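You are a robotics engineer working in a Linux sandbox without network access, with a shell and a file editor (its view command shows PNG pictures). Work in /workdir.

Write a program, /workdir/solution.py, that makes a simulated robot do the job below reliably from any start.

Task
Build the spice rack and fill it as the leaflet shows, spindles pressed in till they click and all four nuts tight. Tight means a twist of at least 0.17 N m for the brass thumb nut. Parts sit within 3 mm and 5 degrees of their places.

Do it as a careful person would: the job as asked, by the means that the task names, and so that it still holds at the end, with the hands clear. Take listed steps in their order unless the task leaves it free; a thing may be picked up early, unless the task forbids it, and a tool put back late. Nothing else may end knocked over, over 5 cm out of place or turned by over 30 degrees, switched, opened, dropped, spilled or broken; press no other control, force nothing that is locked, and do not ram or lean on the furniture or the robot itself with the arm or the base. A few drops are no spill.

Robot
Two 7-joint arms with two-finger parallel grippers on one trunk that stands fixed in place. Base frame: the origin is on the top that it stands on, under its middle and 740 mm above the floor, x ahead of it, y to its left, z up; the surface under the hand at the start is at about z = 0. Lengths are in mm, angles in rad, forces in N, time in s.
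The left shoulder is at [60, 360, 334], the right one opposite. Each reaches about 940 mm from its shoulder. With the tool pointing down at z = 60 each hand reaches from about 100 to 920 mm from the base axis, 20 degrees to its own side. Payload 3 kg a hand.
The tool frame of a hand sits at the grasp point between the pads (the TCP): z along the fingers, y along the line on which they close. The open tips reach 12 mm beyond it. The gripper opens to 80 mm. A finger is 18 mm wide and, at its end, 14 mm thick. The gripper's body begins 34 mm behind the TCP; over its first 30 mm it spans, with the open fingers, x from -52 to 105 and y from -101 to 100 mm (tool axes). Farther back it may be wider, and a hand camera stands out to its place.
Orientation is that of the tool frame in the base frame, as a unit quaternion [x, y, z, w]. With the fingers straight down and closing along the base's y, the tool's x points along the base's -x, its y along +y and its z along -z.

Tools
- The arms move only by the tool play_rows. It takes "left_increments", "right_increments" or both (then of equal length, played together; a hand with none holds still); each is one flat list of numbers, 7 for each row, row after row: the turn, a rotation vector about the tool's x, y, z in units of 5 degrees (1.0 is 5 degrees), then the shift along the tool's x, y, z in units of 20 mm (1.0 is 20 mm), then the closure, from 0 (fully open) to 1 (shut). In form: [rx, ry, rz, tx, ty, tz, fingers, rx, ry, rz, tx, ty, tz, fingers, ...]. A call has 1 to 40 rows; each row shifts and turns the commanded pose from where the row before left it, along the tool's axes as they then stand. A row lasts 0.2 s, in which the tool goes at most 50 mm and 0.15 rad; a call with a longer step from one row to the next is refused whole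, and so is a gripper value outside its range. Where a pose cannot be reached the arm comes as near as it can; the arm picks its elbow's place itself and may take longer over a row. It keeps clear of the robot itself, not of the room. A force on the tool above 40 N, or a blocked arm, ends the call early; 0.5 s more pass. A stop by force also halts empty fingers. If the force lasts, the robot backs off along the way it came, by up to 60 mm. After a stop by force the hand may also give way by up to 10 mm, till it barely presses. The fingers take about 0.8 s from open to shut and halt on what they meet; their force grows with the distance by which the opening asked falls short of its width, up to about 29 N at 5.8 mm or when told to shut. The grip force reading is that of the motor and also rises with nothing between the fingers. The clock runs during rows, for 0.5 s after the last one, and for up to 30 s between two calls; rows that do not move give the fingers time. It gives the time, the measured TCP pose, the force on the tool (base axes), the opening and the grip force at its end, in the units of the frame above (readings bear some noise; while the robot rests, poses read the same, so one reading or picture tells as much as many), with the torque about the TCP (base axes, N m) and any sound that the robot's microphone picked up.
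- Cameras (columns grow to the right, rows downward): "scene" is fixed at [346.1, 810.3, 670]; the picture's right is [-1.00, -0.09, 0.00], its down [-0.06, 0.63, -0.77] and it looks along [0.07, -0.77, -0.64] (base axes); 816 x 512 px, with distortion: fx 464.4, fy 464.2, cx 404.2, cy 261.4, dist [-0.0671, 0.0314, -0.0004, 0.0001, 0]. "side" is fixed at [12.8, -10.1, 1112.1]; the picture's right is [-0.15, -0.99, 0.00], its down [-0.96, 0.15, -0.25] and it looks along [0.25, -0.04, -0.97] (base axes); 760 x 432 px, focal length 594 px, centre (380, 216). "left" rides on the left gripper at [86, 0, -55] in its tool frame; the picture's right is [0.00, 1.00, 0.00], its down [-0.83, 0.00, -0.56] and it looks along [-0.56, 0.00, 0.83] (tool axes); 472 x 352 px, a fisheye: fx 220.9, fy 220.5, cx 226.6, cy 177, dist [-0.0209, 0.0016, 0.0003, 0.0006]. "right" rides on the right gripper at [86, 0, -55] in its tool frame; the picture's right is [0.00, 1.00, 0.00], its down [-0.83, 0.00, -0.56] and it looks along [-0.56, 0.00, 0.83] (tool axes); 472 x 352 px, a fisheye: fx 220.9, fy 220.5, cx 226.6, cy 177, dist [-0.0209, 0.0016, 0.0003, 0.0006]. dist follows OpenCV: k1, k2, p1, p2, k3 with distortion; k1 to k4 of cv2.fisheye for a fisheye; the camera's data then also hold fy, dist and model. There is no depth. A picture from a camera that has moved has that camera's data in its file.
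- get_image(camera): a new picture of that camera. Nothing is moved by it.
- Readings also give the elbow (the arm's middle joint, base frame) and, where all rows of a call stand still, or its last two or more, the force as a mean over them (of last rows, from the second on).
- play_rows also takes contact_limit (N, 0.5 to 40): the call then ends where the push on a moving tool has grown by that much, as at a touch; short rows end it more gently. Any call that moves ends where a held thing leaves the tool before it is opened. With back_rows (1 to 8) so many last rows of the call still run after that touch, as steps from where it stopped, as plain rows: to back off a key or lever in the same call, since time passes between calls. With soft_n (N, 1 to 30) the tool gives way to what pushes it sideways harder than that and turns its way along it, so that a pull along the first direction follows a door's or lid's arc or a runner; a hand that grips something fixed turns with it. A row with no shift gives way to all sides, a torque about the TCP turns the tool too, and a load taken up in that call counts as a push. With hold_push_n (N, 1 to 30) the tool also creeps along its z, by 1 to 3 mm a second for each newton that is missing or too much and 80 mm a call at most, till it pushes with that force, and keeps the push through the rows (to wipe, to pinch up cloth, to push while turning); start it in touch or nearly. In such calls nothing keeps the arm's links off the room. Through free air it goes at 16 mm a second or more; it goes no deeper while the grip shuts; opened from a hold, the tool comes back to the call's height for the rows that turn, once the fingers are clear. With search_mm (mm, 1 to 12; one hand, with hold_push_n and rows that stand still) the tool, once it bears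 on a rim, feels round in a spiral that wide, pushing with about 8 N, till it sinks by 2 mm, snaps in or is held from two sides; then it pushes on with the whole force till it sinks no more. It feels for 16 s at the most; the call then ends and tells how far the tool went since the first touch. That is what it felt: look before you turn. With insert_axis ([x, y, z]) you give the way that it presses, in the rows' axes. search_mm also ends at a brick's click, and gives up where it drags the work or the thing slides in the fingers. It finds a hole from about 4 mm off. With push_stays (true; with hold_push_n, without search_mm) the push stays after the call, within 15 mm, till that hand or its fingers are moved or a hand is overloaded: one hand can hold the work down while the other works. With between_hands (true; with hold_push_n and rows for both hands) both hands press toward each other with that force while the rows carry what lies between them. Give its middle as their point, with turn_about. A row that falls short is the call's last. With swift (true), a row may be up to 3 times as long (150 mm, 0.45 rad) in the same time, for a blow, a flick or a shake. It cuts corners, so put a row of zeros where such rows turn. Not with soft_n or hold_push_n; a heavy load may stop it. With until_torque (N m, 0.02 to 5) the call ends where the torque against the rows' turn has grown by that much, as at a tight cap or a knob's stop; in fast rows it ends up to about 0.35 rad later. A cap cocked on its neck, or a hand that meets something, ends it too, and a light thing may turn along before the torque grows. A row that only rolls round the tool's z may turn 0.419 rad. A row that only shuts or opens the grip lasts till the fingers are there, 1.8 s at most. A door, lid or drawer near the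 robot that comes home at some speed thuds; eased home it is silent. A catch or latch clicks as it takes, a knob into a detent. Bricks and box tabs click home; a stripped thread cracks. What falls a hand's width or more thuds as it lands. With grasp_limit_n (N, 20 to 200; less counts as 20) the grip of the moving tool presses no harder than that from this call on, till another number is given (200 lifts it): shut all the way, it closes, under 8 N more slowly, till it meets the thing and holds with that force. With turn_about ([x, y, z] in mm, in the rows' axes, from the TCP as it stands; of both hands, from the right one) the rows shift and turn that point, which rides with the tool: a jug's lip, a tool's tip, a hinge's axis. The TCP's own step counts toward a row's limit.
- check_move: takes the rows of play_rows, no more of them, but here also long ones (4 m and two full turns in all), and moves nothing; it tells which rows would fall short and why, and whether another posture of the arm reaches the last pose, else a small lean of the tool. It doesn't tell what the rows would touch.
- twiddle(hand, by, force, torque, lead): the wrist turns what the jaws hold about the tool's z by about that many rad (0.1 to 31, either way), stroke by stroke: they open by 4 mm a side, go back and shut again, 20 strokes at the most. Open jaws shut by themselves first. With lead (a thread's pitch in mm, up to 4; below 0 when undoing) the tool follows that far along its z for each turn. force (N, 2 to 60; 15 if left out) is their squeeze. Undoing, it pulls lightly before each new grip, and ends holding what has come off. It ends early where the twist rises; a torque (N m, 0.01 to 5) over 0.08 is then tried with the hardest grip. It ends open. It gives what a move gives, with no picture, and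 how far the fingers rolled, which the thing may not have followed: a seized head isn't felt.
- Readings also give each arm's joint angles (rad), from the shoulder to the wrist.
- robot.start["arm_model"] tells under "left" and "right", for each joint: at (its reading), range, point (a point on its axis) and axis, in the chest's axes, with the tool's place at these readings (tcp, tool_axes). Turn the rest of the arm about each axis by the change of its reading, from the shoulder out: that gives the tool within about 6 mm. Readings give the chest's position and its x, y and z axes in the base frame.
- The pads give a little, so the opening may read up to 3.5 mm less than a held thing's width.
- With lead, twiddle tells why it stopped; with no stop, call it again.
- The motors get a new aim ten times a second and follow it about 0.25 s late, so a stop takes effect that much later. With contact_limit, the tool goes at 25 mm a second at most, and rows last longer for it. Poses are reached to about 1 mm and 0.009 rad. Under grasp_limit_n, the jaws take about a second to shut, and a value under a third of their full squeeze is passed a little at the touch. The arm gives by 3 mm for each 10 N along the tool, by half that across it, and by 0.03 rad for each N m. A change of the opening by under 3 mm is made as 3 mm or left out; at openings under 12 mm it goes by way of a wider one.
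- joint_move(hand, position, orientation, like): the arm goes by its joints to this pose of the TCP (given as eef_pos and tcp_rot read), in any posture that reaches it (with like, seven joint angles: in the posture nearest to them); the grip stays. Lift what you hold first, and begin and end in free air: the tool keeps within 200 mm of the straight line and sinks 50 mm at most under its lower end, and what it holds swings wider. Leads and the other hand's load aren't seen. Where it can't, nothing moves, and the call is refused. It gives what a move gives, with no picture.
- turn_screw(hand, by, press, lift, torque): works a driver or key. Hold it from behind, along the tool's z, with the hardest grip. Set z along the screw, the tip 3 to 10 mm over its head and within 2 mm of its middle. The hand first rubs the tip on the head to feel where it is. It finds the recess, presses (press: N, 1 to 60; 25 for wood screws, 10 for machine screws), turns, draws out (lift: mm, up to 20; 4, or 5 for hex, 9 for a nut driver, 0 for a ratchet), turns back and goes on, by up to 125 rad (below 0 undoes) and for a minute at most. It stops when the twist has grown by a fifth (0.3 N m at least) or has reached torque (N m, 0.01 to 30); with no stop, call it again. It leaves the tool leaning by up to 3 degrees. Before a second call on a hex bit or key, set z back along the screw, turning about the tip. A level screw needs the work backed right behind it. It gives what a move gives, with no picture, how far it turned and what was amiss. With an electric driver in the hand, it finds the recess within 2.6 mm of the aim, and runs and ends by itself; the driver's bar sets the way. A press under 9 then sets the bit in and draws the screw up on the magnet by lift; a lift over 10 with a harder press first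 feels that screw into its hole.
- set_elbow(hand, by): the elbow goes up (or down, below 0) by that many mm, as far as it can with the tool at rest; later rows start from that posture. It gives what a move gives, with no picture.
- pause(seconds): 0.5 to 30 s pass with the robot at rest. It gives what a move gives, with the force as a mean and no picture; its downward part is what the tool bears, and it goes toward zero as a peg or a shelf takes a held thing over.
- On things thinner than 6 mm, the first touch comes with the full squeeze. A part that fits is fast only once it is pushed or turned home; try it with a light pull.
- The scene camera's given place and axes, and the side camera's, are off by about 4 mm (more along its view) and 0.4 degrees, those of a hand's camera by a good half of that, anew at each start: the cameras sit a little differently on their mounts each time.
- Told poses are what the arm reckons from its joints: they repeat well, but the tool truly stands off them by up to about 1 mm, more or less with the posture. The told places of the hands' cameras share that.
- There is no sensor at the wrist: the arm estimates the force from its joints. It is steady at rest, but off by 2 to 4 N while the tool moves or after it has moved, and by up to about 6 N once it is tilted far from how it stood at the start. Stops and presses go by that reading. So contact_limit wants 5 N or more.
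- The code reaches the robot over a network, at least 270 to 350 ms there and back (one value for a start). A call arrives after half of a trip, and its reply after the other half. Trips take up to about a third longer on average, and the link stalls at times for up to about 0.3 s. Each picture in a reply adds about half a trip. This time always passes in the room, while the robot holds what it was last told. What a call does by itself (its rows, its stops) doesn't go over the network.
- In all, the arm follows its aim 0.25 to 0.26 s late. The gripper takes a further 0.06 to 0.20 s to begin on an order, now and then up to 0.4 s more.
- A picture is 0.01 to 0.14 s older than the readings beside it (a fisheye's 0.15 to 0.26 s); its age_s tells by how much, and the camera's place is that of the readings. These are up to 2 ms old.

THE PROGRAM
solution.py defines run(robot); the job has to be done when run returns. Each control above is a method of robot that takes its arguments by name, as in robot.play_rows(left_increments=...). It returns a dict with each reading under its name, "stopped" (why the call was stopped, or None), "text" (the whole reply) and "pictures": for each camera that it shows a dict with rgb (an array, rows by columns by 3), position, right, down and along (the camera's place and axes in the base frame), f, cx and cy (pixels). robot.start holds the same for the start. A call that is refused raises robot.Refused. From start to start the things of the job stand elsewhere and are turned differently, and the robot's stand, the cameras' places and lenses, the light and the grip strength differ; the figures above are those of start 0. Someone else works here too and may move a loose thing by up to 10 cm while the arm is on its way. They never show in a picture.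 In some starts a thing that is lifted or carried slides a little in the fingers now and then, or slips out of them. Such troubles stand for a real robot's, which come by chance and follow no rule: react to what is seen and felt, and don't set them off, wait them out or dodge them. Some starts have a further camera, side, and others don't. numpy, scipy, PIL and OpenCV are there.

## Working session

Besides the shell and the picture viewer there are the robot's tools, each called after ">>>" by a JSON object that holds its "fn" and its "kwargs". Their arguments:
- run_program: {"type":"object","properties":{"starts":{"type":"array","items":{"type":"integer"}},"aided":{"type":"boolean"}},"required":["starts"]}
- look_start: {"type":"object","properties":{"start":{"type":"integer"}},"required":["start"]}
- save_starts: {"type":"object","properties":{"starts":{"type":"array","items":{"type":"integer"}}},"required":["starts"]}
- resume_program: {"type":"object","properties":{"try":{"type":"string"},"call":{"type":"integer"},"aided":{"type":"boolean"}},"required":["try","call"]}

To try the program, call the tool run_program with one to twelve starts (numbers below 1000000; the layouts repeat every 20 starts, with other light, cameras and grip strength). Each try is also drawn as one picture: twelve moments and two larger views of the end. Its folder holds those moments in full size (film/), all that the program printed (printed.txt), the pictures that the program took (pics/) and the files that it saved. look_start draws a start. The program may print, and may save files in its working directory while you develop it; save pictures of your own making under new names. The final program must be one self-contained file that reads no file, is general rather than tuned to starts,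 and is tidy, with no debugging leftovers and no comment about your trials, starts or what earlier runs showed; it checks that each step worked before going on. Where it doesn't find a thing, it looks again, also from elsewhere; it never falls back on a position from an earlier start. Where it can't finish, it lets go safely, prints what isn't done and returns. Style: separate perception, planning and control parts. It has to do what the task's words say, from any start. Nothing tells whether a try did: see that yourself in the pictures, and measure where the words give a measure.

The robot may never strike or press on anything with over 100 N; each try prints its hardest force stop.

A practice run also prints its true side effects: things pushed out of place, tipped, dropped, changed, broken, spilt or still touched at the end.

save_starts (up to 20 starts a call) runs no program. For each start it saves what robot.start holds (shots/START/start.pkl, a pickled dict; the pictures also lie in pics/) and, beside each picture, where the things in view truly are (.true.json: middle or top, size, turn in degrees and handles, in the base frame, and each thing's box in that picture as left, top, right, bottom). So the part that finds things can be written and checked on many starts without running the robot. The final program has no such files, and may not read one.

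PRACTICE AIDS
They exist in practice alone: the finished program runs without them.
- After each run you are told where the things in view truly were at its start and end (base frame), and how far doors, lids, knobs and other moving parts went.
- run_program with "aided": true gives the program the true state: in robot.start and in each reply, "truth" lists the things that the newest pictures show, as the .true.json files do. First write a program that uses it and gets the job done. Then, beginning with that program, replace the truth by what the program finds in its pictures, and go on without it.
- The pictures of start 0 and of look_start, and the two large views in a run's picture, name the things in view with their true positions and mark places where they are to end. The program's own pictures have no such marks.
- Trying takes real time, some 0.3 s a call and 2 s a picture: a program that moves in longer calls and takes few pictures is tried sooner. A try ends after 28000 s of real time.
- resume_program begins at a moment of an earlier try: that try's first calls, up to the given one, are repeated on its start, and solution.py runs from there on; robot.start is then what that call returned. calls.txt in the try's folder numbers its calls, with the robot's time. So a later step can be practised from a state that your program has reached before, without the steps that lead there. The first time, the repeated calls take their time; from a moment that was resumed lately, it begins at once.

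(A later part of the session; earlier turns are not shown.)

```bash
cd /workdir; sed -n 272,294p src/f_grasps.py; cat src/e_planning.py; cat src/d_kinematics.py
```

```text
        Unless a stance is asked for, a spindle is best laid down and all else stood up.
        """
        thing = arm.load
        spots = [] if arm.taken_from is None else [(4.0, arm.taken_from)]
        for index, bearing in enumerate(STANCES[thing.kind]):
            unwelcome = 3.0 * ((index == UPRIGHT) == (thing.kind == 'spindle') if stance is None else index != stance)
            spots += [(unwelcome + 0.15 * rank, spot) for rank, spot in enumerate(self.free_spots(thing, bearing, 12))]
        costs = [cost + self.stops(arm, thing, arm.hold, spot, inverse(thing.place)[None], arm.hold.loose)[0].cost
                 for cost, spot in spots]
        return [spots[i][1] for i in np.argsort(costs) if np.isfinite(costs[i])]

    def has_room(self, thing, frame):
        spheres = thing.bulk.moved(frame).spheres(25)
        return gap_to_solids(spheres[None, :, :3], spheres[:, 3], self.bench.solids(thing))[0] > 5

    def sites(self, count):
        """Poses for the shelf that leave a hand room to turn over each stud, even if parts have to make way."""
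        bench = self.bench
        frames, spheres, costs = self._table_poses(bench.shelf, np.eye(4))
        studs = np.array([(x, y, 130) for x in (-STUD_X, STUD_X) for y in (-STUD_Y, STUD_Y)])
        studs = studs @ frames[:, :3, :3].transpose(0, 2, 1) + frames[:, None, :3, 3]
        costs += (2 * shortfall(gap_to_solids(studs, 145.0, bench.fixed + bench.leaflet.solids()), 0, 70)


# ======================================================================================================
# Planning: free space, postures and routes
# ======================================================================================================

POLE = [cylinder(52, (0, 70)), box((-130, 76), 60, (0, 140)),
        cylinder(26, (0, 1000)).moved(shift(z=120) @ turn(y=-0.23))]
WALL = box((725, 900), 4000, (-100, 2000))
FROM_ITSELF = {'link': 14.0, 'hand': 32.0, 'camera': 21.0, 'finger': 6.0}
FROM_POLE, FROM_OTHER_ARM, FROM_OTHER_COLUMN, TCP_FROM_COLUMNS = 6.0, 52.0, 42.0, 130.0


def gap_to_solids(centres, radii, solids):
    """The least gap between any solid and the spheres of each row."""
    gaps = np.full(len(centres), 200.0)
    low, high = centres.min((0, 1)), centres.max((0, 1))
    for solid in solids:
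        middle = solid.frame[:3, 3]
        if np.linalg.norm(middle - np.clip(middle, low, high)) - np.linalg.norm(solid.half) < 60 + np.max(radii):
            gaps = np.minimum(gaps, (solid.distance(centres) - radii).min(1))
    return gaps


def gap_to_spheres(centres, radii, others, other_radii):
    squares = ((centres ** 2).sum(-1)[:, :, None] + (others ** 2).sum(-1)[:, None]
               - 2 * centres @ others.transpose(0, 2, 1))
    return (np.sqrt(np.maximum(squares, 0)) - radii[:, None] - other_radii).min((1, 2))


def shortfall(value, least, ample):
    """Nothing for an ample value, rising to 1 at the least allowed, infinite below that."""
    return np.where(value < least, np.inf, np.clip((ample - value) / (ample - least), 0, 1) ** 2)


def joint_strain(chain, postures):
    """How near postures are to the joints' limits or to one that failed, and how far from a plain elbow-up one.

    Rows pull a wrist that is turned over back towards the plain posture, so such postures are the last resort.
    """
    strain = (shortfall(chain.slack(postures).min(-1), 0.06, 0.3) + shortfall(postures[..., 3], 0.62, 1.0)
              + 0.3 * np.abs(postures[..., [2, 4]]).sum(-1) + 4 * ramp(np.abs(postures[..., 4]), 1.3, 2.0))
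    for failed in chain.failed:
        strain = strain + 1.5 * np.exp(-(posture_distance(postures, failed) / 0.45) ** 2)
    return np.where(np.isnan(strain), np.inf, strain)


def posture_distance(first, second):
    return np.linalg.norm((first - second) * (1, 1, 0.8, 0.8, 0.5, 0.5, 0.2), axis=-1)


class Space:
    """What one arm has to keep clear of: things, the table, itself and the other arm."""

    def __init__(self, chain, other, things, other_spheres=None):
        self.chain, self.things, self.other = chain, list(things), other_spheres
        self.stands = chain.stand + other.stand
        self.column = [other.stand[1], cylinder(60, (274, 400), x=other.shoulder[0], y=other.shoulder[1])]
        self.axes = [Solid(stand[1].frame, stand[1].half * (0, 0, 1), True) for stand in (chain.stand, other.stand)]

    def hand_gaps(self, tools, hand):
        """Gap from the hand's body and fingers to the things, for tool poses alone."""
        centres = hand[:, :3] @ tools[:, :3, :3].transpose(0, 2, 1) + tools[:, None, :3, 3]
        body = hand[:, 2] < -30
        above = (centres[:, body, 2] - hand[body, 3]).min(1)
        return np.minimum(gap_to_solids(centres, hand[:, 3], self.things), above)

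    def gaps(self, postures, hand):
        """Gaps of the hand to the room and of the links to the room, and the room to spare within the robot itself."""
        chain = self.chain
        links, tool = chain.spheres(postures, hand)
        radii, far = chain.body[:, 3], chain.links >= 2
        of_hand = np.minimum(gap_to_solids(tool, hand[:, 3], self.things + [WALL]), (tool[..., 2] - hand[:, 3]).min(1))
        of_links = np.minimum(gap_to_solids(links[:, far], radii[far], self.things + [WALL]),
                              (links[..., 2] - radii).min(1))
        centres, order = np.concatenate([links, tool], 1), np.append(chain.links, np.full(len(hand), 6))
        margins = np.append(np.full(len(radii), FROM_ITSELF['link']),
                            np.select([hand[:, 2] > -30, hand[:, 0] > 40], [FROM_ITSELF['finger'], FROM_ITSELF['camera']],
                                      FROM_ITSELF['hand']))
        radii = np.append(radii, hand[:, 3])
        inner, far, outer = order <= 1, order >= 2, order >= 4
        spare = [gap_to_solids(centres[:, far], (radii + margins)[far], self.stands),
                 gap_to_solids(centres[:, far], radii[far] + FROM_POLE, POLE),
                 gap_to_solids(centres[:, far], radii[far] + FROM_OTHER_COLUMN, self.column),
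                 gap_to_solids(chain.forward(postures)[:, None, :3, 3], TCP_FROM_COLUMNS, self.axes),
                 gap_to_spheres(centres[:, outer], (radii + margins)[outer], centres[:, inner], radii[inner])]
        if self.other is not None:
            spare.append(gap_to_spheres(centres, radii + FROM_OTHER_ARM, self.other[None, :, :3], self.other[:, 3]))
        return of_hand, of_links, np.min(spare, 0)

    def strain(self, postures, hand):
        """How awkward each posture is; infinite where it cannot be used."""
        _, of_links, spare = self.gaps(postures, hand)
        return shortfall(of_links, 10, 40) + 2.5 * shortfall(spare, 0, 35) + joint_strain(self.chain, postures)

    def reach(self, strokes, hand):
        """For each stroke (tool poses that follow each other), the easiest postures and their strain."""
        strokes = np.asarray(strokes)
        choices = self.chain.postures_for(strokes[:, 0])
        least = joint_strain(self.chain, choices)
        order = np.argsort(least, 1)
        best = np.zeros(strokes.shape[:2] + (7,))
        strains = np.full(len(strokes), np.inf)
        for ranks in (order[:, :1], order[:, 1:5], order[:, 5:24]):
            which, column = np.nonzero(np.take_along_axis(least, ranks, 1) < strains[:, None] - 0.1)
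            postures = choices[which, ranks[which, column]][:, None]
            strain = np.zeros(len(which))
            for index in range(strokes.shape[1]):
                if not len(which):
                    break
                solved, good = self.chain.solve(strokes[which, index], postures[:, -1], 10)
                good &= np.abs(solved - postures[:, -1]).max(1) < 1.0
                strain = np.maximum(strain, self.strain(solved, hand))
                good &= strain < strains[which]
                postures = np.concatenate([postures, solved[:, None]], 1)[good]
                which, strain = which[good], strain[good]
            for row, found, value in zip(which, postures, strain):
                if value < strains[row]:
                    best[row], strains[row] = found[1:], value
        return best, strains

    def route(self, start, goal, hand, margins, random):
        """Postures that lead from the start to the goal by straight joint moves, or None.

        Away from the two ends the route keeps the margins, which stand for the three kinds of gaps.
        """
        ends = np.array([start, goal])
        at_ends = np.array(self.gaps(ends, hand)).T
        lean = max(np.arccos(-self.chain.forward(ends)[:, 2, 2].clip(-1, 1)).max() + 0.25, 0.9)

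        def clear(postures):
            away = np.abs(postures[:, None] - ends).max(2)[:, :, None]
            needed = np.minimum((at_ends - 3 + np.multiply(margins, 2) * away).min(1), margins)
            upright = self.chain.forward(postures)[:, 2, 2] < -np.cos(lean)
            return (np.array(self.gaps(postures, hand)).T >= needed).all(1) & upright

        def free(first, second):
            return clear(np.linspace(first, second, int(np.abs(second - first).max() / 0.04) + 2)).all()

        if free(start, goal):
            return [goal]
        stops = self._stops(ends, random)
        nodes = np.concatenate([ends, stops[clear(stops)]])
        lengths = posture_distance(nodes[:, None], nodes) + 0.3
        known = set()
        for _ in range(250):
            before = dijkstra(np.where(np.isfinite(lengths), lengths, 0), indices=1, return_predecessors=True)[1]
            path = [0]
            while path[-1] > 1 or len(path) == 1:
                path.append(before[path[-1]])
            if path[-1] < 0:
                return None
            for edge in zip(path, path[1:]):
                if edge not in known and not free(nodes[edge[0]], nodes[edge[1]]):
                    lengths[edge] = lengths[edge[::-1]] = np.inf
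                    break
                known.add(edge)
            else:
                return list(nodes[path[1:]])
        return None

    def _stops(self, ends, random):
        """Postures to pass through: above both ends, above the way between them, and round about."""
        chain = self.chain
        shares = np.concatenate([np.repeat([0, 1], 14), random.uniform(0, 1, 24)])[:, None]
        postures = ends[0] + shares * (ends[1] - ends[0])
        goals = chain.forward(postures)
        goals[:, 2, 3] += np.resize([40, 80, 130, 200, 260], len(goals))
        loose = np.arange(len(goals)) % 14 >= 4
        goals[loose, :2, 3] += random.normal(0, 80, (loose.sum(), 2))
        raised = chain.solve(goals, postures)[0]
        choices = chain.postures_for(goals)
        easy = np.nan_to_num(choices[np.arange(len(goals)), joint_strain(chain, choices).argmin(1)])
        scattered = raised + random.normal(0, 0.25, raised.shape)
        return np.clip(np.concatenate([raised, easy[::2], scattered[::2]]), chain.low + 0.1, chain.high - 0.1)


def resting_postures(chain):
    """High, folded postures in which an arm is out of the other's way."""
    outward = np.sign(chain.shoulder[1]) * chain.sense
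    return np.array([[outward * bearing, -0.45, 0, 1.75, 0, 1.6, -0.8] for bearing in (0.6, 0.0, 1.1, 1.6, 2.2, -0.5)])


# ======================================================================================================
# Planning: the arms' kinematics and bodies
# ======================================================================================================

WRIST_SWINGS = np.radians([0, 180, *np.outer([-1, 1], [4, 9, 16, 24, 34, 45, 58, 72, 90, 110, 130, 155]).ravel()])


def angle_about(axis, first, second):
    return np.arctan2((np.cross(first, second) * axis).sum(-1), (first * second).sum(-1))


def joint_angles(axes, tool):
    """The angle at each joint, from the axis before it to the one after it."""
    axes = np.broadcast_arrays(np.array([1.0, 0, 0]), *axes, tool[..., :3, 0])
    return np.stack([angle_about(axes[i], axes[i - 1], axes[i + 1]) for i in range(1, 8)], -1)


def row_of(start, end, count, radius):
    return [(*p, radius) for p in np.linspace(start, end, count)]


def hand_spheres(opening):
    """The hand in the tool frame: fingers, body, cable box, camera and flange."""
    spheres = []
    for side in (-1, 1):
        y = side * (opening / 2 + 7)
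        spheres += row_of((-3, y, 5), (-3, y, -11), 3, 7) + row_of((3, y, 5), (3, y, -11), 3, 7)
        spheres += [(0, y + side * 9, -25, 11)]
        spheres += row_of((side * 11, -91, -44), (side * 11, 91, -44), 15, 10.5)
        spheres += row_of((-40, side * 5, -52), (-40, side * 5, -66), 2, 14)
        spheres += [(0, side * 62, -122, 26)]
    spheres += row_of((0, -74, -76), (0, 74, -76), 7, 30)
    spheres += [(91, 0, -58, 22), (65, 0, -76, 10), (45, 0, -85, 10), (0, 0, -130, 46), (0, 0, -165, 46)]
    return np.array(spheres, float)


class Chain:
    """One arm's kinematics, for many postures at a time, and its links as spheres."""

    def __init__(self, model, chest):
        self.zero = np.array(model['at'], float)
        self.low, self.high = np.array(model['range'], float).T
        self.points = np.array(model['point'], float) + chest
        self.axes = unit(np.array(model['axis'], float))
        axes = Rotation.from_matrix(np.array(model['tool_axes'], float).T).as_matrix()
        self.tool = pose(np.array(model['tcp'], float) + chest, axes)
        self.shoulder, self.failed = self.points[0], []
        self.sense, self.roll_sense = self.axes[0, 2], np.sign(self.axes[6] @ self.tool[:3, 2])
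        self.cross = np.array([np.cross(np.eye(3), a) for a in self.axes])
        self.links, self.body = self._link_spheres()
        self._wrist_and_elbow()
        x, y, height = self.shoulder
        self.stand = [cylinder(72, (0, 140), x=x, y=y), cylinder(58, (140, height), x=x, y=y),
                      box((x - 154, x), (y - 80, y + 80), (0, 110)), box((x - 130, x + 20), (y - 95, y + 95), (0, 35))]

    def _link_spheres(self):
        p, a = self.points, self.axes
        along = self.tool[:3, 2]
        forearm = unit(np.sign(a[4] @ (p[4] - p[3])) * a[4])
        upper = unit(p[2] - p[1])
        parts = [(0, row_of(p[1] - 72 * a[1], p[1] + 72 * a[1], 3, 60)),
                 (1, row_of(p[1] + 90 * upper, p[1] + 250 * upper, 4, 60)),
                 (2, row_of(p[3] - 58 * a[3], p[3] + 58 * a[3], 3, 58)),
                 (3, row_of(p[4] - 310 * forearm, p[4] - 215 * forearm, 3, 60)),
                 (4, row_of(p[4] - 160 * forearm + 62 * a[5], p[4] - 55 * forearm + 85 * a[5], 3, 42)
                  + row_of(p[4], p[4] + 76 * a[5], 2, 54)),
                 (5, row_of(self.tool[:3, 3] - 205 * along, self.tool[:3, 3] - 250 * along, 2, 50))]
        return (np.concatenate([[link] * len(s) for link, s in parts]), np.concatenate([s for _, s in parts]))

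    def motions(self, postures):
        """For each posture, how each link has moved from the model's posture."""
        angles = (postures - self.zero)[:, :, None, None]
        steps = np.zeros(postures.shape + (4, 4))
        rotations = np.eye(3) + np.sin(angles) * self.cross + (1 - np.cos(angles)) * (self.cross @ self.cross)
        steps[..., :3, :3] = rotations
        steps[..., :3, 3] = self.points - np.einsum('njab,jb->nja', rotations, self.points)
        steps[..., 3, 3] = 1
        for joint in range(1, 7):
            steps[:, joint] = steps[:, joint - 1] @ steps[:, joint]
        return steps

    def forward(self, postures):
        return self.motions(np.atleast_2d(postures))[:, 6] @ self.tool

    def spheres(self, postures, hand):
        """Centres of the links' spheres and of the hand's, for each posture."""
        motions = self.motions(np.atleast_2d(postures))
        frames = motions[:, self.links]
        links = np.einsum('nsab,sb->nsa', frames[..., :3, :3], self.body[:, :3]) + frames[..., :3, 3]
        tools = motions[:, 6] @ self.tool
        return links, hand[:, :3] @ tools[:, :3, :3].transpose(0, 2, 1) + tools[:, None, :3, 3]

    def filled(self, posture, hand):
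        """The spheres (x, y, z, radius) of the links and of the hand in one posture."""
        return np.column_stack([np.concatenate(self.spheres(posture, hand), 1)[0], [*self.body[:, 3], *hand[:, 3]]])

    def solve(self, goals, seeds, rounds=30):
        """Postures near the seeds that put the tool at the goals, and which of them do."""
        postures = np.array(seeds, float)
        for _ in range(rounds + 1):
            motions = self.motions(postures)
            tools = motions[:, 6] @ self.tool
            miss = np.hstack([(goals[:, :3, 3] - tools[:, :3, 3]) / 300,
                              rotation_vector(goals[:, :3, :3] @ tools[:, :3, :3].transpose(0, 2, 1))])
            reached = np.abs(miss).max(1) < 1e-3
            if reached.all():
                break
            axes = np.einsum('njab,jb->nja', motions[..., :3, :3], self.axes)
            points = np.einsum('njab,jb->nja', motions[..., :3, :3], self.points) + motions[..., :3, 3]
            columns = np.concatenate([np.cross(axes, tools[:, None, :3, 3] - points) / 300, axes], 2)
            gram = columns.transpose(0, 2, 1) @ columns + 2e-3 * np.eye(6)
            step = (columns @ np.linalg.solve(gram, miss[..., None]))[..., 0]
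            step /= np.maximum(np.abs(step).max(1, keepdims=True) / 0.45, 1)
            postures = np.clip(postures + step, self.low + 0.04, self.high - 0.04)
        return postures, reached

    def _wrist_and_elbow(self):
        """The wrist's place in the tool frame, and a table of the arm's triangle over the elbow's angle."""
        p, a = self.points, self.axes
        wrist = p[4] + (p[5] - p[4]) @ a[4] * a[4]
        x, y, z = carry(inverse(self.tool), wrist)
        self.wrist_out, self.wrist_back = np.hypot(x, y), -z
        self.wrist_sense = np.sign(a[5] @ np.cross(self.tool[:3, 2], wrist - self.tool[:3, 3]))
        bends = Rotation.from_rotvec((self.zero[3] - np.linspace(3.1, 0.55, 80))[:, None] * a[3])
        spans = bends.apply(self.shoulder - p[3]) + p[3] - wrist
        self.triangle = (np.linalg.norm(spans, axis=1), angle_about(a[3], unit(spans), a[4]),
                         angle_about(a[3], unit(spans), bends.apply(a[2])))

    def postures_for(self, goals):
        """Closed-form postures for each goal, with the wrist set all round the tool; NaN where there is none."""
        along = goals[:, None, :3, 2]
        flange = goals[:, None, :3, 3] - self.wrist_back * along
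        side = unit(np.cross(along, self.shoulder - flange))
        out = np.cos(WRIST_SWINGS)[:, None] * np.cross(side, along) + np.sin(WRIST_SWINGS)[:, None] * side
        sixth = self.wrist_sense * np.cross(along, out)
        span = self.shoulder - flange - self.wrist_out * out
        lengths, *angles = self.triangle
        fore, upper = (np.interp(np.linalg.norm(span, axis=-1, keepdims=True), lengths, np.unwrap(angle), np.nan, np.nan)
                       for angle in angles)
        span = unit(span)
        across = np.cross(sixth, span)
        cosine = np.cos(fore) / (np.linalg.norm(across, axis=-1, keepdims=True) + 1e-9)
        sine = np.sqrt(np.where(np.abs(cosine) < 1, 1 - cosine ** 2, np.nan))
        found = []
        for branch in (1, -1):
            fifth = cosine * np.cross(unit(across), sixth) + branch * sine * unit(across)
            fourth = unit(np.cross(span, fifth)) * np.sign(np.sin(fore))
            third = np.cos(upper) * span + np.sin(upper) * np.cross(fourth, span)
            for flip in (1, -1):
                second = flip * unit(np.cross(self.axes[0], third))
                seventh = along * self.roll_sense
                found.append(joint_angles([self.axes[0], second, third, fourth, fifth, sixth, seventh], goals[:, None]))
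        postures = np.concatenate(found, 1) + self.zero - joint_angles(self.axes, self.tool)
        middle = (self.low + self.high) / 2
        return (postures - middle + np.pi) % (2 * np.pi) - np.pi + middle

    def slack(self, postures):
        return np.minimum(postures - self.low, self.high - postures)
```

```bash
cd /workdir; cat src/g_control.py; cat dev/u10.py; cat dev/common.py; cat dev/devlog.py; cat dev/lmc.py
```

```text
# ======================================================================================================
# Control
# ======================================================================================================

class Setback(Exception):
    """A step did not work; it may be tried again after a new look. `weight` tells how many attempts that uses up."""
    weight = 1.0


class Refusal(Setback):
    """The robot would not make a move, or not all of it."""


class Arm:
    """One arm: its readings, its moves and its camera."""

    def __init__(self, robot, name, readings):
        self.robot, self.name, self.readings = robot, name, readings
        model = robot.start['arm_model'][name]
        self.chain = Chain(model, np.array(robot.start['chest position'], float))
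        self.lens = Lens(robot.start['pictures'][name], self.tool)
        self.aim = self.tool
        self.closure = 0.0
        self.other, self.sounds = None, []
        self.load, self.hold, self.taken_from = None, None, None

    def reading(self, name):
        return np.array(self.readings[f'{self.name}_{name}'], float)

    @property
    def tool(self):
        return pose(self.reading('eef_pos'), Rotation.from_quat(self.reading('tcp_rot')).as_matrix())

    @property
    def posture(self):
        return self.reading('joint angles')

    @property
    def opening(self):
        return float(self.reading('opening'))

    def hand(self):
        """The hand and what it holds, as spheres in the tool frame."""
        return np.concatenate([hand_spheres(self.opening)] + [solid.spheres() for solid in self.held()])

    def held(self):
        return self.load.solids() if self.load else []

    def body(self):
        return self.chain.filled(self.posture, self.hand())

    def call(self, control, **arguments):
        try:
            reply = getattr(self.robot, control)(**arguments)
        except self.robot.Refused as refusal:
            raise Refusal(f'{control} was refused: {refusal}')
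        self.readings.update(reply)
        self.sounds.append(str(reply.get('heard') or ''))
        return reply

    def heard_click(self):
        return any('snap' in sound or 'click' in sound for sound in self.sounds)

    def play(self, poses, **options):
        """Leads the tool through the poses, one row each; tells whether a touch that the options ask for ended that."""
        for first in range(0, len(poses), 40):
            rows = []
            for goal in poses[first:first + 40]:
                step = inverse(self.aim) @ goal
                rows += [*rotation_vector(step[:3, :3]) / np.radians(5), *step[:3, 3] / 20, self.closure]
                self.aim = goal
            reply = self.call('play_rows', **{f'{self.name}_increments': [float(v) for v in rows]}, **options)
            distance, angle = apart(self.aim, self.tool)
            fell_short = 'out of reach' in reply['text'] and (distance > 2.5 or angle > 0.03)
            if reply['stopped'] or fell_short:
                self.aim = self.tool
                if options and reply['stopped'] and not any(word in reply['stopped'] for word in ('held thing', 'blocked')):
                    return True
                raise self._failure(reply)
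        return False

    def line(self, goal, step=30.0, **options):
        """Moves the tool straight to a pose, by at most `step` in each row; tells what `play` tells."""
        start = self.aim
        spin = rotation_vector(start[:3, :3].T @ goal[:3, :3])
        count = int(max(apart(start, goal)[0] / step, np.linalg.norm(spin) / 0.12)) + 1
        shares = np.arange(1, count + 1) / count
        return self.play([pose(start[:3, 3] + s * (goal[:3, 3] - start[:3, 3]), (start @ turn(*s * spin))[:3, :3])
                          for s in shares], **options)

    def follow(self, postures):
        """Goes by the joints through the postures, in legs that keep the tool near their chords.

        A leg that cannot be finished is gone back along, so that the arm is not left in a tight place.
        """
        for goal in postures:
            start = self.posture
            path = self.chain.forward(np.linspace(start, goal, 9))[:, :3, 3]
            bow = np.linalg.norm(path - np.linspace(path[0], path[-1], 9), axis=1).max()
            legs = np.linspace(start, goal, int(max(np.sqrt(bow / 45), np.abs(goal - start)[:6].max() / 1.6)) + 2)
            for before, posture in zip(legs, legs[1:]):
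                try:
                    self._swing(posture)
                except Setback:
                    self.chain.failed.append(self.posture)
                    with suppress(Setback):
                        self._swing(before)
                    raise

    def _swing(self, posture):
        tool = self.chain.forward(posture)[0]
        try:
            reply = self.call('joint_move', hand=self.name, position=tool[:3, 3].tolist(), like=posture.tolist(),
                              orientation=Rotation.from_matrix(tool[:3, :3]).as_quat().tolist())
        except Refusal:
            way = self.chain.forward(np.linspace(self.posture, posture, 60))
            pace = max(apart(*pair)[0] / 25 + apart(*pair)[1] / 0.12 for pair in zip(way, way[1:]))
            self.play(way[::-max(int(1 / max(pace, 0.01)), 1)][::-1])
            return
        self.aim = tool
        if reply['stopped'] or apart(tool, self.tool)[0] > 8:
            self.aim = self.tool
            raise self._failure(reply)

    def _failure(self, reply):
        if reply['stopped']:
            return Setback(f'the {self.name} arm did not get there: {reply["stopped"]}')
        return Refusal(f'a pose was out of reach of the {self.name} arm')

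    def open_to(self, width):
        self.closure = float(np.clip(1 - width / 80, 0, 1))
        self.play([self.aim])

    def look(self):
        picture = self.call('get_image', camera=self.name)['pictures'][self.name]
        own = self.body()[:(self.chain.links <= 3).sum()]
        return View(picture, self.lens, self.tool, self.opening, np.concatenate([own, self.other.body()]), self.held())

    def feel_in(self, push, radius):
        """Feels round in a spiral for the hole that the held thing rests beside."""
        self.play([self.aim] * 2, hold_push_n=push, search_mm=radius, insert_axis=(-self.aim[2, :3]).tolist())
        self.aim = self.tool

    def quarter_roll(self):
        """Turns the hand about its own axis, the way that the wrist has more room."""
        way = np.sign(self.chain.low[6] + self.chain.high[6] - 2 * self.posture[6]) * self.chain.roll_sense
        self.line(self.aim @ turn(z=way * np.pi / 2))

    def twiddle(self, by, torque, **options):
        """Turns what stands between the jaws; tells why that was stopped, if it was, and how far the fingers rolled."""
        reply = self.call('twiddle', hand=self.name, by=by, torque=torque, **options)
        self.aim, self.closure = self.tool, 1 - self.opening / 80
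        return reply['stopped'] or '', abs(float(reply.get('fingers rolled') or 0))
from common import *
import sol,sys,time,glob
from sol import *
sol.note=lambda *a:None
J=job_at('034_start125',380); B=J.bench; P=J.planner; seat=J.seats[11]; H=HOLDS['nut']; t=Thing('nut',np.eye(4))
F0=B.shelf.place.copy()
for dx in (30,20,15,10,5,0,-10):
    B.shelf.place=shift(dx)@F0; g=B.shelf.frame@seat.place; out=[]
    for arm in J.arms:
        s=P.stops(arm,t,H,g,H.grasps[H.costs==0],H.wide,None)[0]; sp=P.space(arm,alone=True)
        if np.isfinite(s.cost):
            q=np.tile(s.postures[1],(16,1)); q[:,6]=np.linspace(sp.chain.low[6],sp.chain.high[6],16); a,_,c=sp.gaps(q,hand_spheres(36)); out.append((round(s.cost,1),round(a.min()),np.round(c).astype(int).tolist()))
        else: out.append(None)
    print(dx,np.round(g[:2,3]),out)
# drift of the rack while the nuts are turned
for d in sorted(glob.glob('/workdir/runs/034*')+glob.glob('/workdir/runs/030*')):
    R=[r for r in stream(d+'/states.stream') if r[1]=='follow']; F={}
    for r in R:
        n=sum(x[0]=='nut' and x[4] for x in r[4]); F[n if any(x[0]=='bored rail' and x[4] for x in r[4]) else -1]=[x[1] for x in r[4] if x[0]=='shelf'][0]
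    if 3 in F and 0 in F: print(d[-3:],[int(np.linalg.norm((F[i]@s.place)[:2,3]-(F[0]@s.place)[:2,3])) for i,s in zip((1,2,3),J.seats[9:12])],end='; ')
import pickle, json, glob, numpy as np, cv2
from PIL import Image
def load(s): return pickle.load(open(f'/workdir/shots/{s}/start.pkl','rb'))
def truth(s):
    T={}
    for f in glob.glob(f'/workdir/shots/{s}/pics/*.true.json'):
        for t in json.load(open(f))['things']:
            T[(t['name'],tuple(t['centre']))]=t
    return sorted(T.values(),key=lambda t:t['name'])
def save(name,img,scale=1):
    if scale!=1: img=cv2.resize(img,None,fx=scale,fy=scale,interpolation=cv2.INTER_CUBIC)
    Image.fromarray(np.ascontiguousarray(img).astype(np.uint8)).save('/workdir/dev/'+name)
import os
def pic(run,n):
    f=sorted(glob.glob(f'/workdir/runs/{run}*/pics/{n:03d}_*.png'))[0] if isinstance(n,int) else glob.glob(f'/workdir/runs/{run}*/pics/{n}.png')[0]
    d=json.load(open(f[:-4]+'.json')); d={k:(np.array(v) if isinstance(v,list) else v) for k,v in d.items()}
    d['rgb']=np.array(Image.open(f).convert('RGB')); return d
def sheet(name,ims,cols=2,scale=2,labels=None):
    ims=[cv2.resize(i,None,fx=scale,fy=scale,interpolation=cv2.INTER_CUBIC) for i in ims]
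    if labels:
        for i,l in zip(ims,labels): cv2.putText(i,str(l),(3,18),0,0.6,(255,0,255),2)
    H=max(i.shape[0] for i in ims);W=max(i.shape[1] for i in ims)
    ims=[np.pad(i,((0,H-i.shape[0]),(0,W-i.shape[1]),(0,0))) for i in ims]
    while len(ims)%cols: ims.append(ims[0]*0)
    save(name,np.vstack([np.hstack(ims[i:i+cols]) for i in range(0,len(ims),cols)]))
def project(c,P):
    P=np.asarray(P,float)-c['position']
    x,y,z=P@c['right'],P@c['down'],P@c['along']
    if c.get('model')=='fisheye':
        r=np.hypot(x,y)+1e-12; th=np.arctan2(r,z); k=c['dist']; t2=th*th
        s=th*(1+t2*(k[0]+t2*(k[1]+t2*(k[2]+t2*k[3]))))/r
        a,b=x*s,y*s
    else:
        a,b=x/z,y/z
        if 'dist' in c:
            k1,k2,p1,p2,k3=c['dist']; r2=a*a+b*b; m=1+r2*(k1+r2*(k2+r2*k3))
            a,b=a*m+2*p1*a*b+p2*(r2+2*a*a), b*m+p1*(r2+2*b*b)+2*p2*a*b
    return np.stack([c['cx']+c['f']*a,c['cy']+c.get('fy',c['f'])*b],-1)
def plane(c,o,u,v,ur,vr,res):
    U,V=np.meshgrid(np.arange(ur[0],ur[1],res),np.arange(vr[1],vr[0],-res))
    P=np.array(o)+U[...,None]*np.array(u)+V[...,None]*np.array(v)
    q=project(c,P).astype(np.float32)
    return cv2.remap(c['rgb'],q[...,0],q[...,1],cv2.INTER_CUBIC)
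def top(c,x,y,yaw,z,ur,vr,res,grid=10):
    a=np.radians(yaw); im=plane(c,[x,y,z],[np.cos(a),np.sin(a),0],[-np.sin(a),np.cos(a),0],ur,vr,res)
    if grid:
      for u in range(int(np.ceil(ur[0]/grid))*grid,ur[1],grid):
        for v in range(int(np.ceil(vr[0]/grid))*grid,vr[1],grid):
            cv2.circle(im,(int(round((u-ur[0])/res)),int(round((vr[1]-v)/res))),2 if u==0 or v==0 else 1,(0,0,255),-1)
    return im
from scipy.optimize import least_squares
def tri(obs):
    r=least_squares(lambda P:np.concatenate([project(c,P)-np.array(u) for c,u in obs]),[300,0,50.])
    return np.round(r.x,1),np.round(np.abs(r.fun).max(),1)
def onz(c,u,z):
    r=least_squares(lambda P:project(c,[P[0],P[1],z])-np.array(u),c['position'][:2]+c['along'][:2]*100); return np.round(r.x,1)
def stream(f):
    out=[]; f=open(f,'rb')
    while True:
        try: out.append(pickle.load(f))
        except Exception: return out
def log(run):
    if os.path.exists(f'/workdir/runs/{run}/log.stream'): o=stream(f'/workdir/runs/{run}/log.stream'); return o[0],o[1:]
    return pickle.load(open((glob.glob(f'/workdir/runs/{run}/log.pkl') or glob.glob(f'/workdir/runs/{run}*/log.pkl'))[0],'rb'))
def pics(run):
    return [list(r['pictures'].values())[0] for n,k,r in log(run)[1] if n=='get_image']
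def views(run):
    import sol
    st,items=log(run); rd=dict(st)
    class R: start=st
    A={h:sol.Arm(R,h,rd) for h in('left','right')}; V=[]; A['left'].other=A['right']; A['right'].other=A['left']
    for i,(n,k,r) in enumerate(items):
        if isinstance(r,str): continue
        rd.update(r)
        if n=='get_image' and k['camera'] in A:
            a=A[k['camera']]; v=sol.View(r['pictures'][a.name],a.lens,a.tool,a.opening,np.concatenate([a.body()[:(a.chain.links<=3).sum()],a.other.body()])); v.name=a.name; v.call=i+1; v.truth=r.get('truth'); V.append(v)
    return V,A,st
def draw(v,solids,others=(),scale=2,reach=3):
    import sol
    im=cv2.resize(v.rgb,None,fx=scale,fy=scale,interpolation=cv2.INTER_CUBIC)
    e=sol.Edges(v,list(solids),list(others)+v.hand(loaded=False),reach,{})
    m=e.misses(np.eye(4),None)
    for p,f,d in zip(v.pixels(e.points),e.found,m):
        cv2.circle(im,tuple(np.round((p+.5)*scale-.5).astype(int).tolist()),1,(0,255,0) if f and abs(d)<1.2 else (255,0,0) if f else (0,0,255),-1)
    return im
def rect(v,F,ur,vr,res,grid=10):
    "picture on the plane xy of frame F"
    import sol
    U,W=np.meshgrid(np.arange(ur[0],ur[1],res),np.arange(vr[1],vr[0],-res))
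    q=v.pixels(sol.carry(F,np.stack([U,W,0*U],-1))).astype(np.float32)
    im=cv2.remap(v.rgb,q[...,0],q[...,1],cv2.INTER_CUBIC)
    for u in range(int(np.ceil(ur[0]/grid))*grid,int(ur[1]),grid):
        for w in range(int(np.ceil(vr[0]/grid))*grid,int(vr[1]),grid):
            cv2.circle(im,(int(round((u-ur[0])/res)),int(round((vr[1]-w)/res))),2 if u==0 or w==0 else 1,(0,0,255),-1)
    return im
def fitdims(make,p0,views,others=(),rounds=4,reach=(6,3,2,2)):
    "make(p)->solids; fits p by edges"
    import sol
    p=np.array(p0,float)
    for r in reach:
        S=make(p); E=[]
        for v in views:
            for i,s in enumerate(S):
                if s.colour is None: continue
                rest=[sol.Solid(x.frame,x.half,x.is_round,None) if j!=i else x for j,x in enumerate(S)]
                e=sol.Edges(v,rest,list(others)+v.hand(),r,{}); E.append((i,e,s.local(e.points)/s.half))
        def res(q):
            S=make(q)
            return np.concatenate([(e.places-(e.normals*e.view.pixels(sol.carry(S[i].frame,l*S[i].half))).sum(1))[e.found] for i,e,l in E]+[(q-p0)*.02])
        o=least_squares(res,p,loss='cauchy',f_scale=r/4); p=o.x
    return np.round(p,2),round(float(np.median(np.abs(o.fun))),2)
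def calibrated(run,S0,last=27):
    import sol
    V,A,st=views(run)
    for h in A:
        vs=[v for v in V if v.name==h and v.call<last and v.eye[2]<300]
        A[h].shelf=sol.Fit(sol.SHAPES['shelf'],S0,vs,[],sol.STANDING,(10,6,3,2,2),calibrate=True).frame
    return {v.call:v for v in V},A
NAMES={'rack shelf board':'shelf','gallery spindle':'spindle','brass thumb nut':'nut','paprika jar':'red jar','turmeric jar':'yellow jar','oregano jar':'green jar','pepper jar':'black jar'}
def true_things(s):
    import sol
    out=[]
    for t in truth(s%20):
        k=NAMES.get(t['name'],t['name'])
        out.append(sol.Thing(k,sol.on_table(*t['centre'][:2],np.radians(t['yaw']+(90 if k=='end board' else 0)),t['foot_top_z'][0])))
        if k=='back board': out.append(sol.Thing('holder',out[-1].frame@sol.shift(z=-16)))
    return out
def state(run,call):
    "bench and views as they were at a follow_up/take_stock after the call"
    import sol
    V,A,st=views(run); rec=[r for r in stream(f'/workdir/runs/{run}/states.stream') if r[0]==call and r[1]!='load'][-1]
    B=sol.Bench(sol.POLE+A['left'].chain.stand+A['right'].chain.stand); B.things=[]
    for k,p,s,m,f,*fl in rec[4]:
        t={'leaflet':B.leaflet,'shelf':B.shelf,'holder':B.holder}.get(k) or sol.Thing(k); t.place,t.missing,t.fitted=p,m,f; t.fallen=bool(fl and fl[0])
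        t.support={'shelf':B.shelf,'holder':B.holder}.get(s); B.things.append(t)
    vs=[v for v in V if v.call<=call][-rec[2]:]
    for v,(e,l) in zip(vs,rec[5]): v.lens.error=e; v.lens.is_calibrated=abs(e[0,3])>0; v.load=[sol.Solid(*x) for x in l]
    return B,vs,(B.things[rec[3]] if rec[3] is not None else None),A
def crop(v,p,size,im=None,scale=1):
    u=(v.pixels(np.array(p,float))+.5)*scale-.5; return cv2.getRectSubPix(v.rgb if im is None else im,(size*scale,size*scale),tuple(map(float,u)))
def wire(v,solids,scale=3,im=None,col=(0,255,0)):
    import sol
    if im is None: im=cv2.resize(v.rgb,None,fx=scale,fy=scale,interpolation=cv2.INTER_CUBIC)
    for s in solids:
        P,_=sol.rim_of(s,v.eye,1.2)
        for p in v.pixels(P): cv2.circle(im,tuple(np.round((p+.5)*scale-.5).astype(int).tolist()),0,col,-1)
    return im
def states(run,tag='follow'):
    "yields (call, bench, views, target, arms) for each recorded state"
    import sol
    V,A,st=views(run)
    for rec in stream(f'/workdir/runs/{run}/states.stream'):
        if rec[1]!=tag: continue
        B=sol.Bench(sol.POLE+A['left'].chain.stand+A['right'].chain.stand); B.things=[]
        for row in rec[4]:
            k,p,s,m,f=row[:5]
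            t={'leaflet':B.leaflet,'shelf':B.shelf,'holder':B.holder}.get(k) or sol.Thing(k); t.place,t.missing,t.fitted=p,m,f
            t.fallen=len(row)>5 and row[5]
            t.support={'shelf':B.shelf,'holder':B.holder}.get(s); B.things.append(t)
        vs=[v for v in V if v.call<=rec[0]][-rec[2]:]
        for v,(e,l) in zip(vs,rec[5]): v.lens.error=e; v.lens.is_calibrated=abs(e[0,3])>0; v.load=[sol.Solid(*x) for x in l]
        yield rec[0],B,vs,(B.things[rec[3]] if rec[3] is not None else None),A
def error(thing,vs):
    "true minus believed, in the thing's axes; yaw; true tilt"
    import sol
    kind,frame=thing.kind,thing.frame
    if kind=='holder': kind,frame='back board',frame@sol.shift(z=16)
    T=[t for v in vs[::-1] for t in v.truth or [] if NAMES.get(t['name'],t['name'])==kind]
    if not T: return None
    t=min(T,key=lambda t:np.linalg.norm(frame[:2,3]-t['centre'][:2]))
    d=(t['yaw']+90*(kind=='end board')-np.degrees(sol.yaw_of(frame))+90)%180-90
    e=(np.array(t['centre'])-frame[:3,3])@frame[:3,:3]
    return np.array([e[0],e[1],0 if sol.SHAPES[kind][0].is_round else d]) if np.hypot(*e[:2])<110 else None
def job_at(run,call):
    "a Job with the bench of the last recorded state up to the call"
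    import sol
    st=pickle.load(open(f'/workdir/runs/{run}/log.stream','rb'))
    rec=[r for r in stream(f'/workdir/runs/{run}/states.stream') if r[0]<=call and r[1]!='load'][-1]
    class R: start=st
    J=sol.Job(R); B=J.bench; B.things=[]
    for row in rec[4]:
        kk,p,s,m,f=row[:5]
        t={'leaflet':B.leaflet,'shelf':B.shelf,'holder':B.holder}.get(kk) or sol.Thing(kk); t.place,t.missing,t.fitted=p,m,f
        t.support={'shelf':B.shelf,'holder':B.holder}.get(s); B.things.append(t)
    return J


class _Log:
    def __init__(s, robot):
        import time, pickle, glob
        s._r = robot; s.start = robot.start; s.Refused = robot.Refused; s.items = []; s.t0 = time.time(); s.n = 0; s.old = []; s.lines = []
        replay = globals().get('REPLAY')
        if replay:
            s.start, items = pickle.load(open(glob.glob(f'/workdir/runs/{replay[0]}/log.pkl')[0], 'rb')); s.old = items[:replay[1]]
        s.quiet = bool(s.old); s.out = open('notes.txt', 'w'); s.keep = open('log.stream', 'wb'); pickle.dump(s.start, s.keep)
    def __getattr__(s, name):
        import pickle
        def f(**k):
            s.n += 1
            try: r = getattr(s._r, name)(**k)
            except s._r.Refused as e:
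                pickle.dump((name, k, str(e)), s.keep); note(f'REFUSED {name} {str(e)[:150]}', 3); raise
            pickle.dump((name, k, r if name == 'get_image' else {a: b for a, b in r.items() if a != 'pictures'}), s.keep); s.keep.flush()
            s.time = r.get('time') or s.time
            if name == 'get_image': s.truth = r.get('truth') or []
            extra = [l for l in r['text'].split('\n') if l and not l.startswith(('time', 'left_', 'right_', 'chest', 'left joints', 'right joints', 'taken', 'truth', 'stops so far'))]
            if r.get('stopped') and r['stopped'] not in ' '.join(extra): extra.append('stopped: ' + r['stopped'])
            extra = [e for e in extra if 'by as much as was asked' not in e]
            if extra: note(f'    {name}: ' + ' | '.join(extra).replace('the twist at the wrist rose to the torque asked for','torque').replace('the commanded pose now lies on the row\'s line, as far along as the tool got','')[:400], 3)
            return r
        return f


_run = run
def run(robot):
    import time, pickle
    global note
    log = _Log(robot); log.time = 0
    def note(text, level=1):
        log.out.write(f'[{log.n} {log.time or 0:.0f}s] {text}\n'); log.out.flush()
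        if level <= LEVEL: print(f'[{log.n}] {text}'[:110])
    states = open('states.stream', 'wb'); follow = Bench.follow_up; stock = Bench.take_stock
    def keep(self, tag, views, target=None):
        pickle.dump((log.n, tag, len(views), self.things.index(target) if target else None, [(t.kind, t.place, t.support and t.support.kind, t.missing, t.fitted, t.fallen) for t in self.things],
                     [(v.lens.error, [(s.frame, s.half, s.is_round, s.colour) for s in v.load]) for v in views]), states); states.flush()
    def follow_up(self, views, target, point=None): keep(self, 'follow', views, target); r = follow(self, views, target, point); target and check(target, target.frame, np.eye(4)); return r
    def take_stock(self, views, w): stock(self, views, w); keep(self, 'stock', views)
    Bench.follow_up, Bench.take_stock = follow_up, take_stock
    NAMES = {'rack shelf board': 'shelf', 'gallery spindle': 'spindle', 'brass thumb nut': 'nut', 'paprika jar': 'red jar', 'turmeric jar': 'yellow jar', 'oregano jar': 'green jar', 'pepper jar': 'black jar'}
    def check(*a):
        try: check1(*a)
        except Exception as e: note(f'check failed {e!r}', 3)
    def check1(thing, frame, axes):
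        kind = thing.kind
        if kind == 'holder': kind, frame = 'back board', frame @ shift(z=16)
        T = [t for t in log.truth if NAMES.get(t['name'], t['name']) == kind]
        if T:
            mid = (frame @ shift(z=T[0]['size'][2] / 2))[:3, 3]; t = min(T, key=lambda t: np.linalg.norm(mid - t['centre']))
            d = (t['yaw'] + 90 * (kind == 'end board') - np.degrees(yaw_of(frame)) + 90) % 180 - 90
            if np.linalg.norm(mid - t['centre']) < 60: note(f'  TRUE {"held " if axes[2, 2] < 0.9 else ""}{kind} {np.round((t["centre"] - mid) @ axes[:3, :3], 1)} tilt {t["tilt"]}' + ('' if SHAPES[kind][0].is_round else f' yaw {d:.1f}'), 3)
    measure = Job.measure_load
    def measure_load(self, arm, views):
        check(arm.load, arm.tool @ arm.load.place, on_table(0, 0, np.arctan2(-arm.tool[0, 1], arm.tool[1, 1])) @ DOWN)
        pickle.dump((log.n, 'load', len(views), arm.load.kind, arm.load.place), states)
        return measure(self, arm, views)
    Job.measure_load = measure_load
    try: _run(log)
    except Exception:
        import traceback; print(traceback.format_exc()[-700:]); note(traceback.format_exc(), 3)
    print('calls %d sim %.0f real %.0f cpu %.0f' % (log.n, log.time or 0, time.time() - log.t0, time.process_time()))
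"lmc.py FROM TO: planner-only builds on random layouts"
from feas import *
import pickle
if not os.path.exists('pool.pkl'):
    pool={}
    for n in range(20):
        A,T=setup(n)
        for t in T:
            if t.kind!='leaflet' or str(n) in LF: pool.setdefault(t.kind,[]).append((*t.frame[:2,3],yaw_of(t.frame)))
    pickle.dump(pool,open('pool.pkl','wb'))
pool=pickle.load(open('pool.pkl','rb')); ST=load(0)
def outline(t):
    out=[]
    for s in [t.solids()[0]]+([x.moved(t.frame@shift(z=16)) for x in SHAPES['back board']] if t.kind=='holder' else []):
        if s.is_round: a=np.linspace(0,6.28,16); out.append(s.frame[:3,3]+s.half[0]*np.column_stack([np.cos(a),np.sin(a),0*a]))
        else: out.append(carry(s.frame,np.array([[i,j,0] for i in np.linspace(-1,1,25) for j in np.linspace(-1,1,7)])*s.half))
    return np.concatenate(out)
def layout(seed):
    rng=np.random.default_rng(seed)
    class R: start=ST
    J=Job(R); B=J.bench; done=[]
    order=[B.leaflet,B.shelf,B.holder]+[t for t in B.things if t.support is None and t not in(B.leaflet,B.shelf,B.holder)]
    for t in order:
        for k in range(3000):
            x,y,a=pool[t.kind][rng.integers(len(pool[t.kind]))]; s=(15,60,.03) if t is B.leaflet else (45,60,.25)
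            t.place=on_table(x+rng.normal(0,s[0]),y+rng.normal(0,s[1]),a+rng.normal(0,s[2]))
            if t is B.leaflet: break
            P=outline(t); x,y=t.place[:2,3]
            if x>525 or x<40 or abs(y)>690 or np.hypot(x,y)>750 or P[:,0].max()>660: continue
            if t is B.shelf and not 180<x<370 or t is B.holder and not 250<x<455: continue
            if min(f.distance(P).min() for f in B.fixed)<(26 if t.shape[0].is_round else 15): continue
            if np.hypot(x-60,abs(y)-360)<(108 if t.kind=='nut' else 132): continue
            Q=P*(1,1,0); ok=True
            for o in done:
                if o is B.leaflet: ok&=min(s.distance(Q+(0,0,10)).min() for s in o.solids())>20
                else: ok&=np.linalg.norm(Q[:,None]-outline(o)*(1,1,0),axis=-1).min()>(35 if 'jar' in t.kind+o.kind else 22) and o.solids()[0].distance(Q+(0,0,5)).min()>0
            if ok: break
        t.missing=False; done.append(t)
    B.jar_order=COLOURS; return J
def say(t): return f"{t.thing.kind[:2]}{t.arm.name[0]}{t.cost:.0f}"
def build(J):
    B,P,seats,out=J.bench,J.planner,J.seats,[]; bad=[]
    def move(t): t.thing.place=t.end.frame; t.thing.place=t.thing.footing@t.thing.bearing
    site=P.better_site(seats)
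    for k in range(8) if site is not None else ():
        t=P.towards_site(site)
        if not t: out.append('SITE!'); break
        out.append('S'+say(t)); move(t)
        if t.thing is B.shelf: break
    for k in range(8):
        t=P.hemmed_in(seats)
        if not t: break
        out.append('H'+say(t)); move(t)
    for seat in seats:
        for k in range(7):
            t=P.next_transfer(seat)
            if not t: break
            if t.cost>3 or not t.seat: out.append(say(t)+('' if t.seat else '>'))
            if t.seat:
                again=t.thing.seat is seat
                t.thing.place,t.thing.support,t.thing.seat=raised(seat.place,seat.resting),B.shelf,seat
                if seat.kind!='nut' or again or can_twirl(t.grasp): t.thing.place,t.thing.fitted=seat.place,True; break
            else: move(t)
        if not (t and t.thing.fitted):
            left=[x for x in B.of(seat.kind) if not x.fitted]
            bad.append(f"{seat.kind}{'' if not t else ' LOOP'} {[np.round(x.frame[:2,3]).astype(int).tolist() for x in left]}->{np.round((B.shelf.frame@seat.place)[:2,3]).astype(int).tolist()}")
            if os.environ.get('STOP'): return out,bad,seat
            x=left[0]; x.place,x.support,x.fitted=seat.place,B.shelf,True
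    return out,bad,None
if __name__=='__main__':
    sol.note=lambda *a:None
    for seed in (range(int(sys.argv[1]),int(sys.argv[2])) if len(sys.argv)>2 else map(int,sys.argv[1].split(','))):
        t0=time.time(); out,bad,_=build(layout(seed))
        print(seed,'FAIL' if bad else 'ok',bad or '',' '.join(out),'%.0fs'%(time.time()-t0),flush=True)
```

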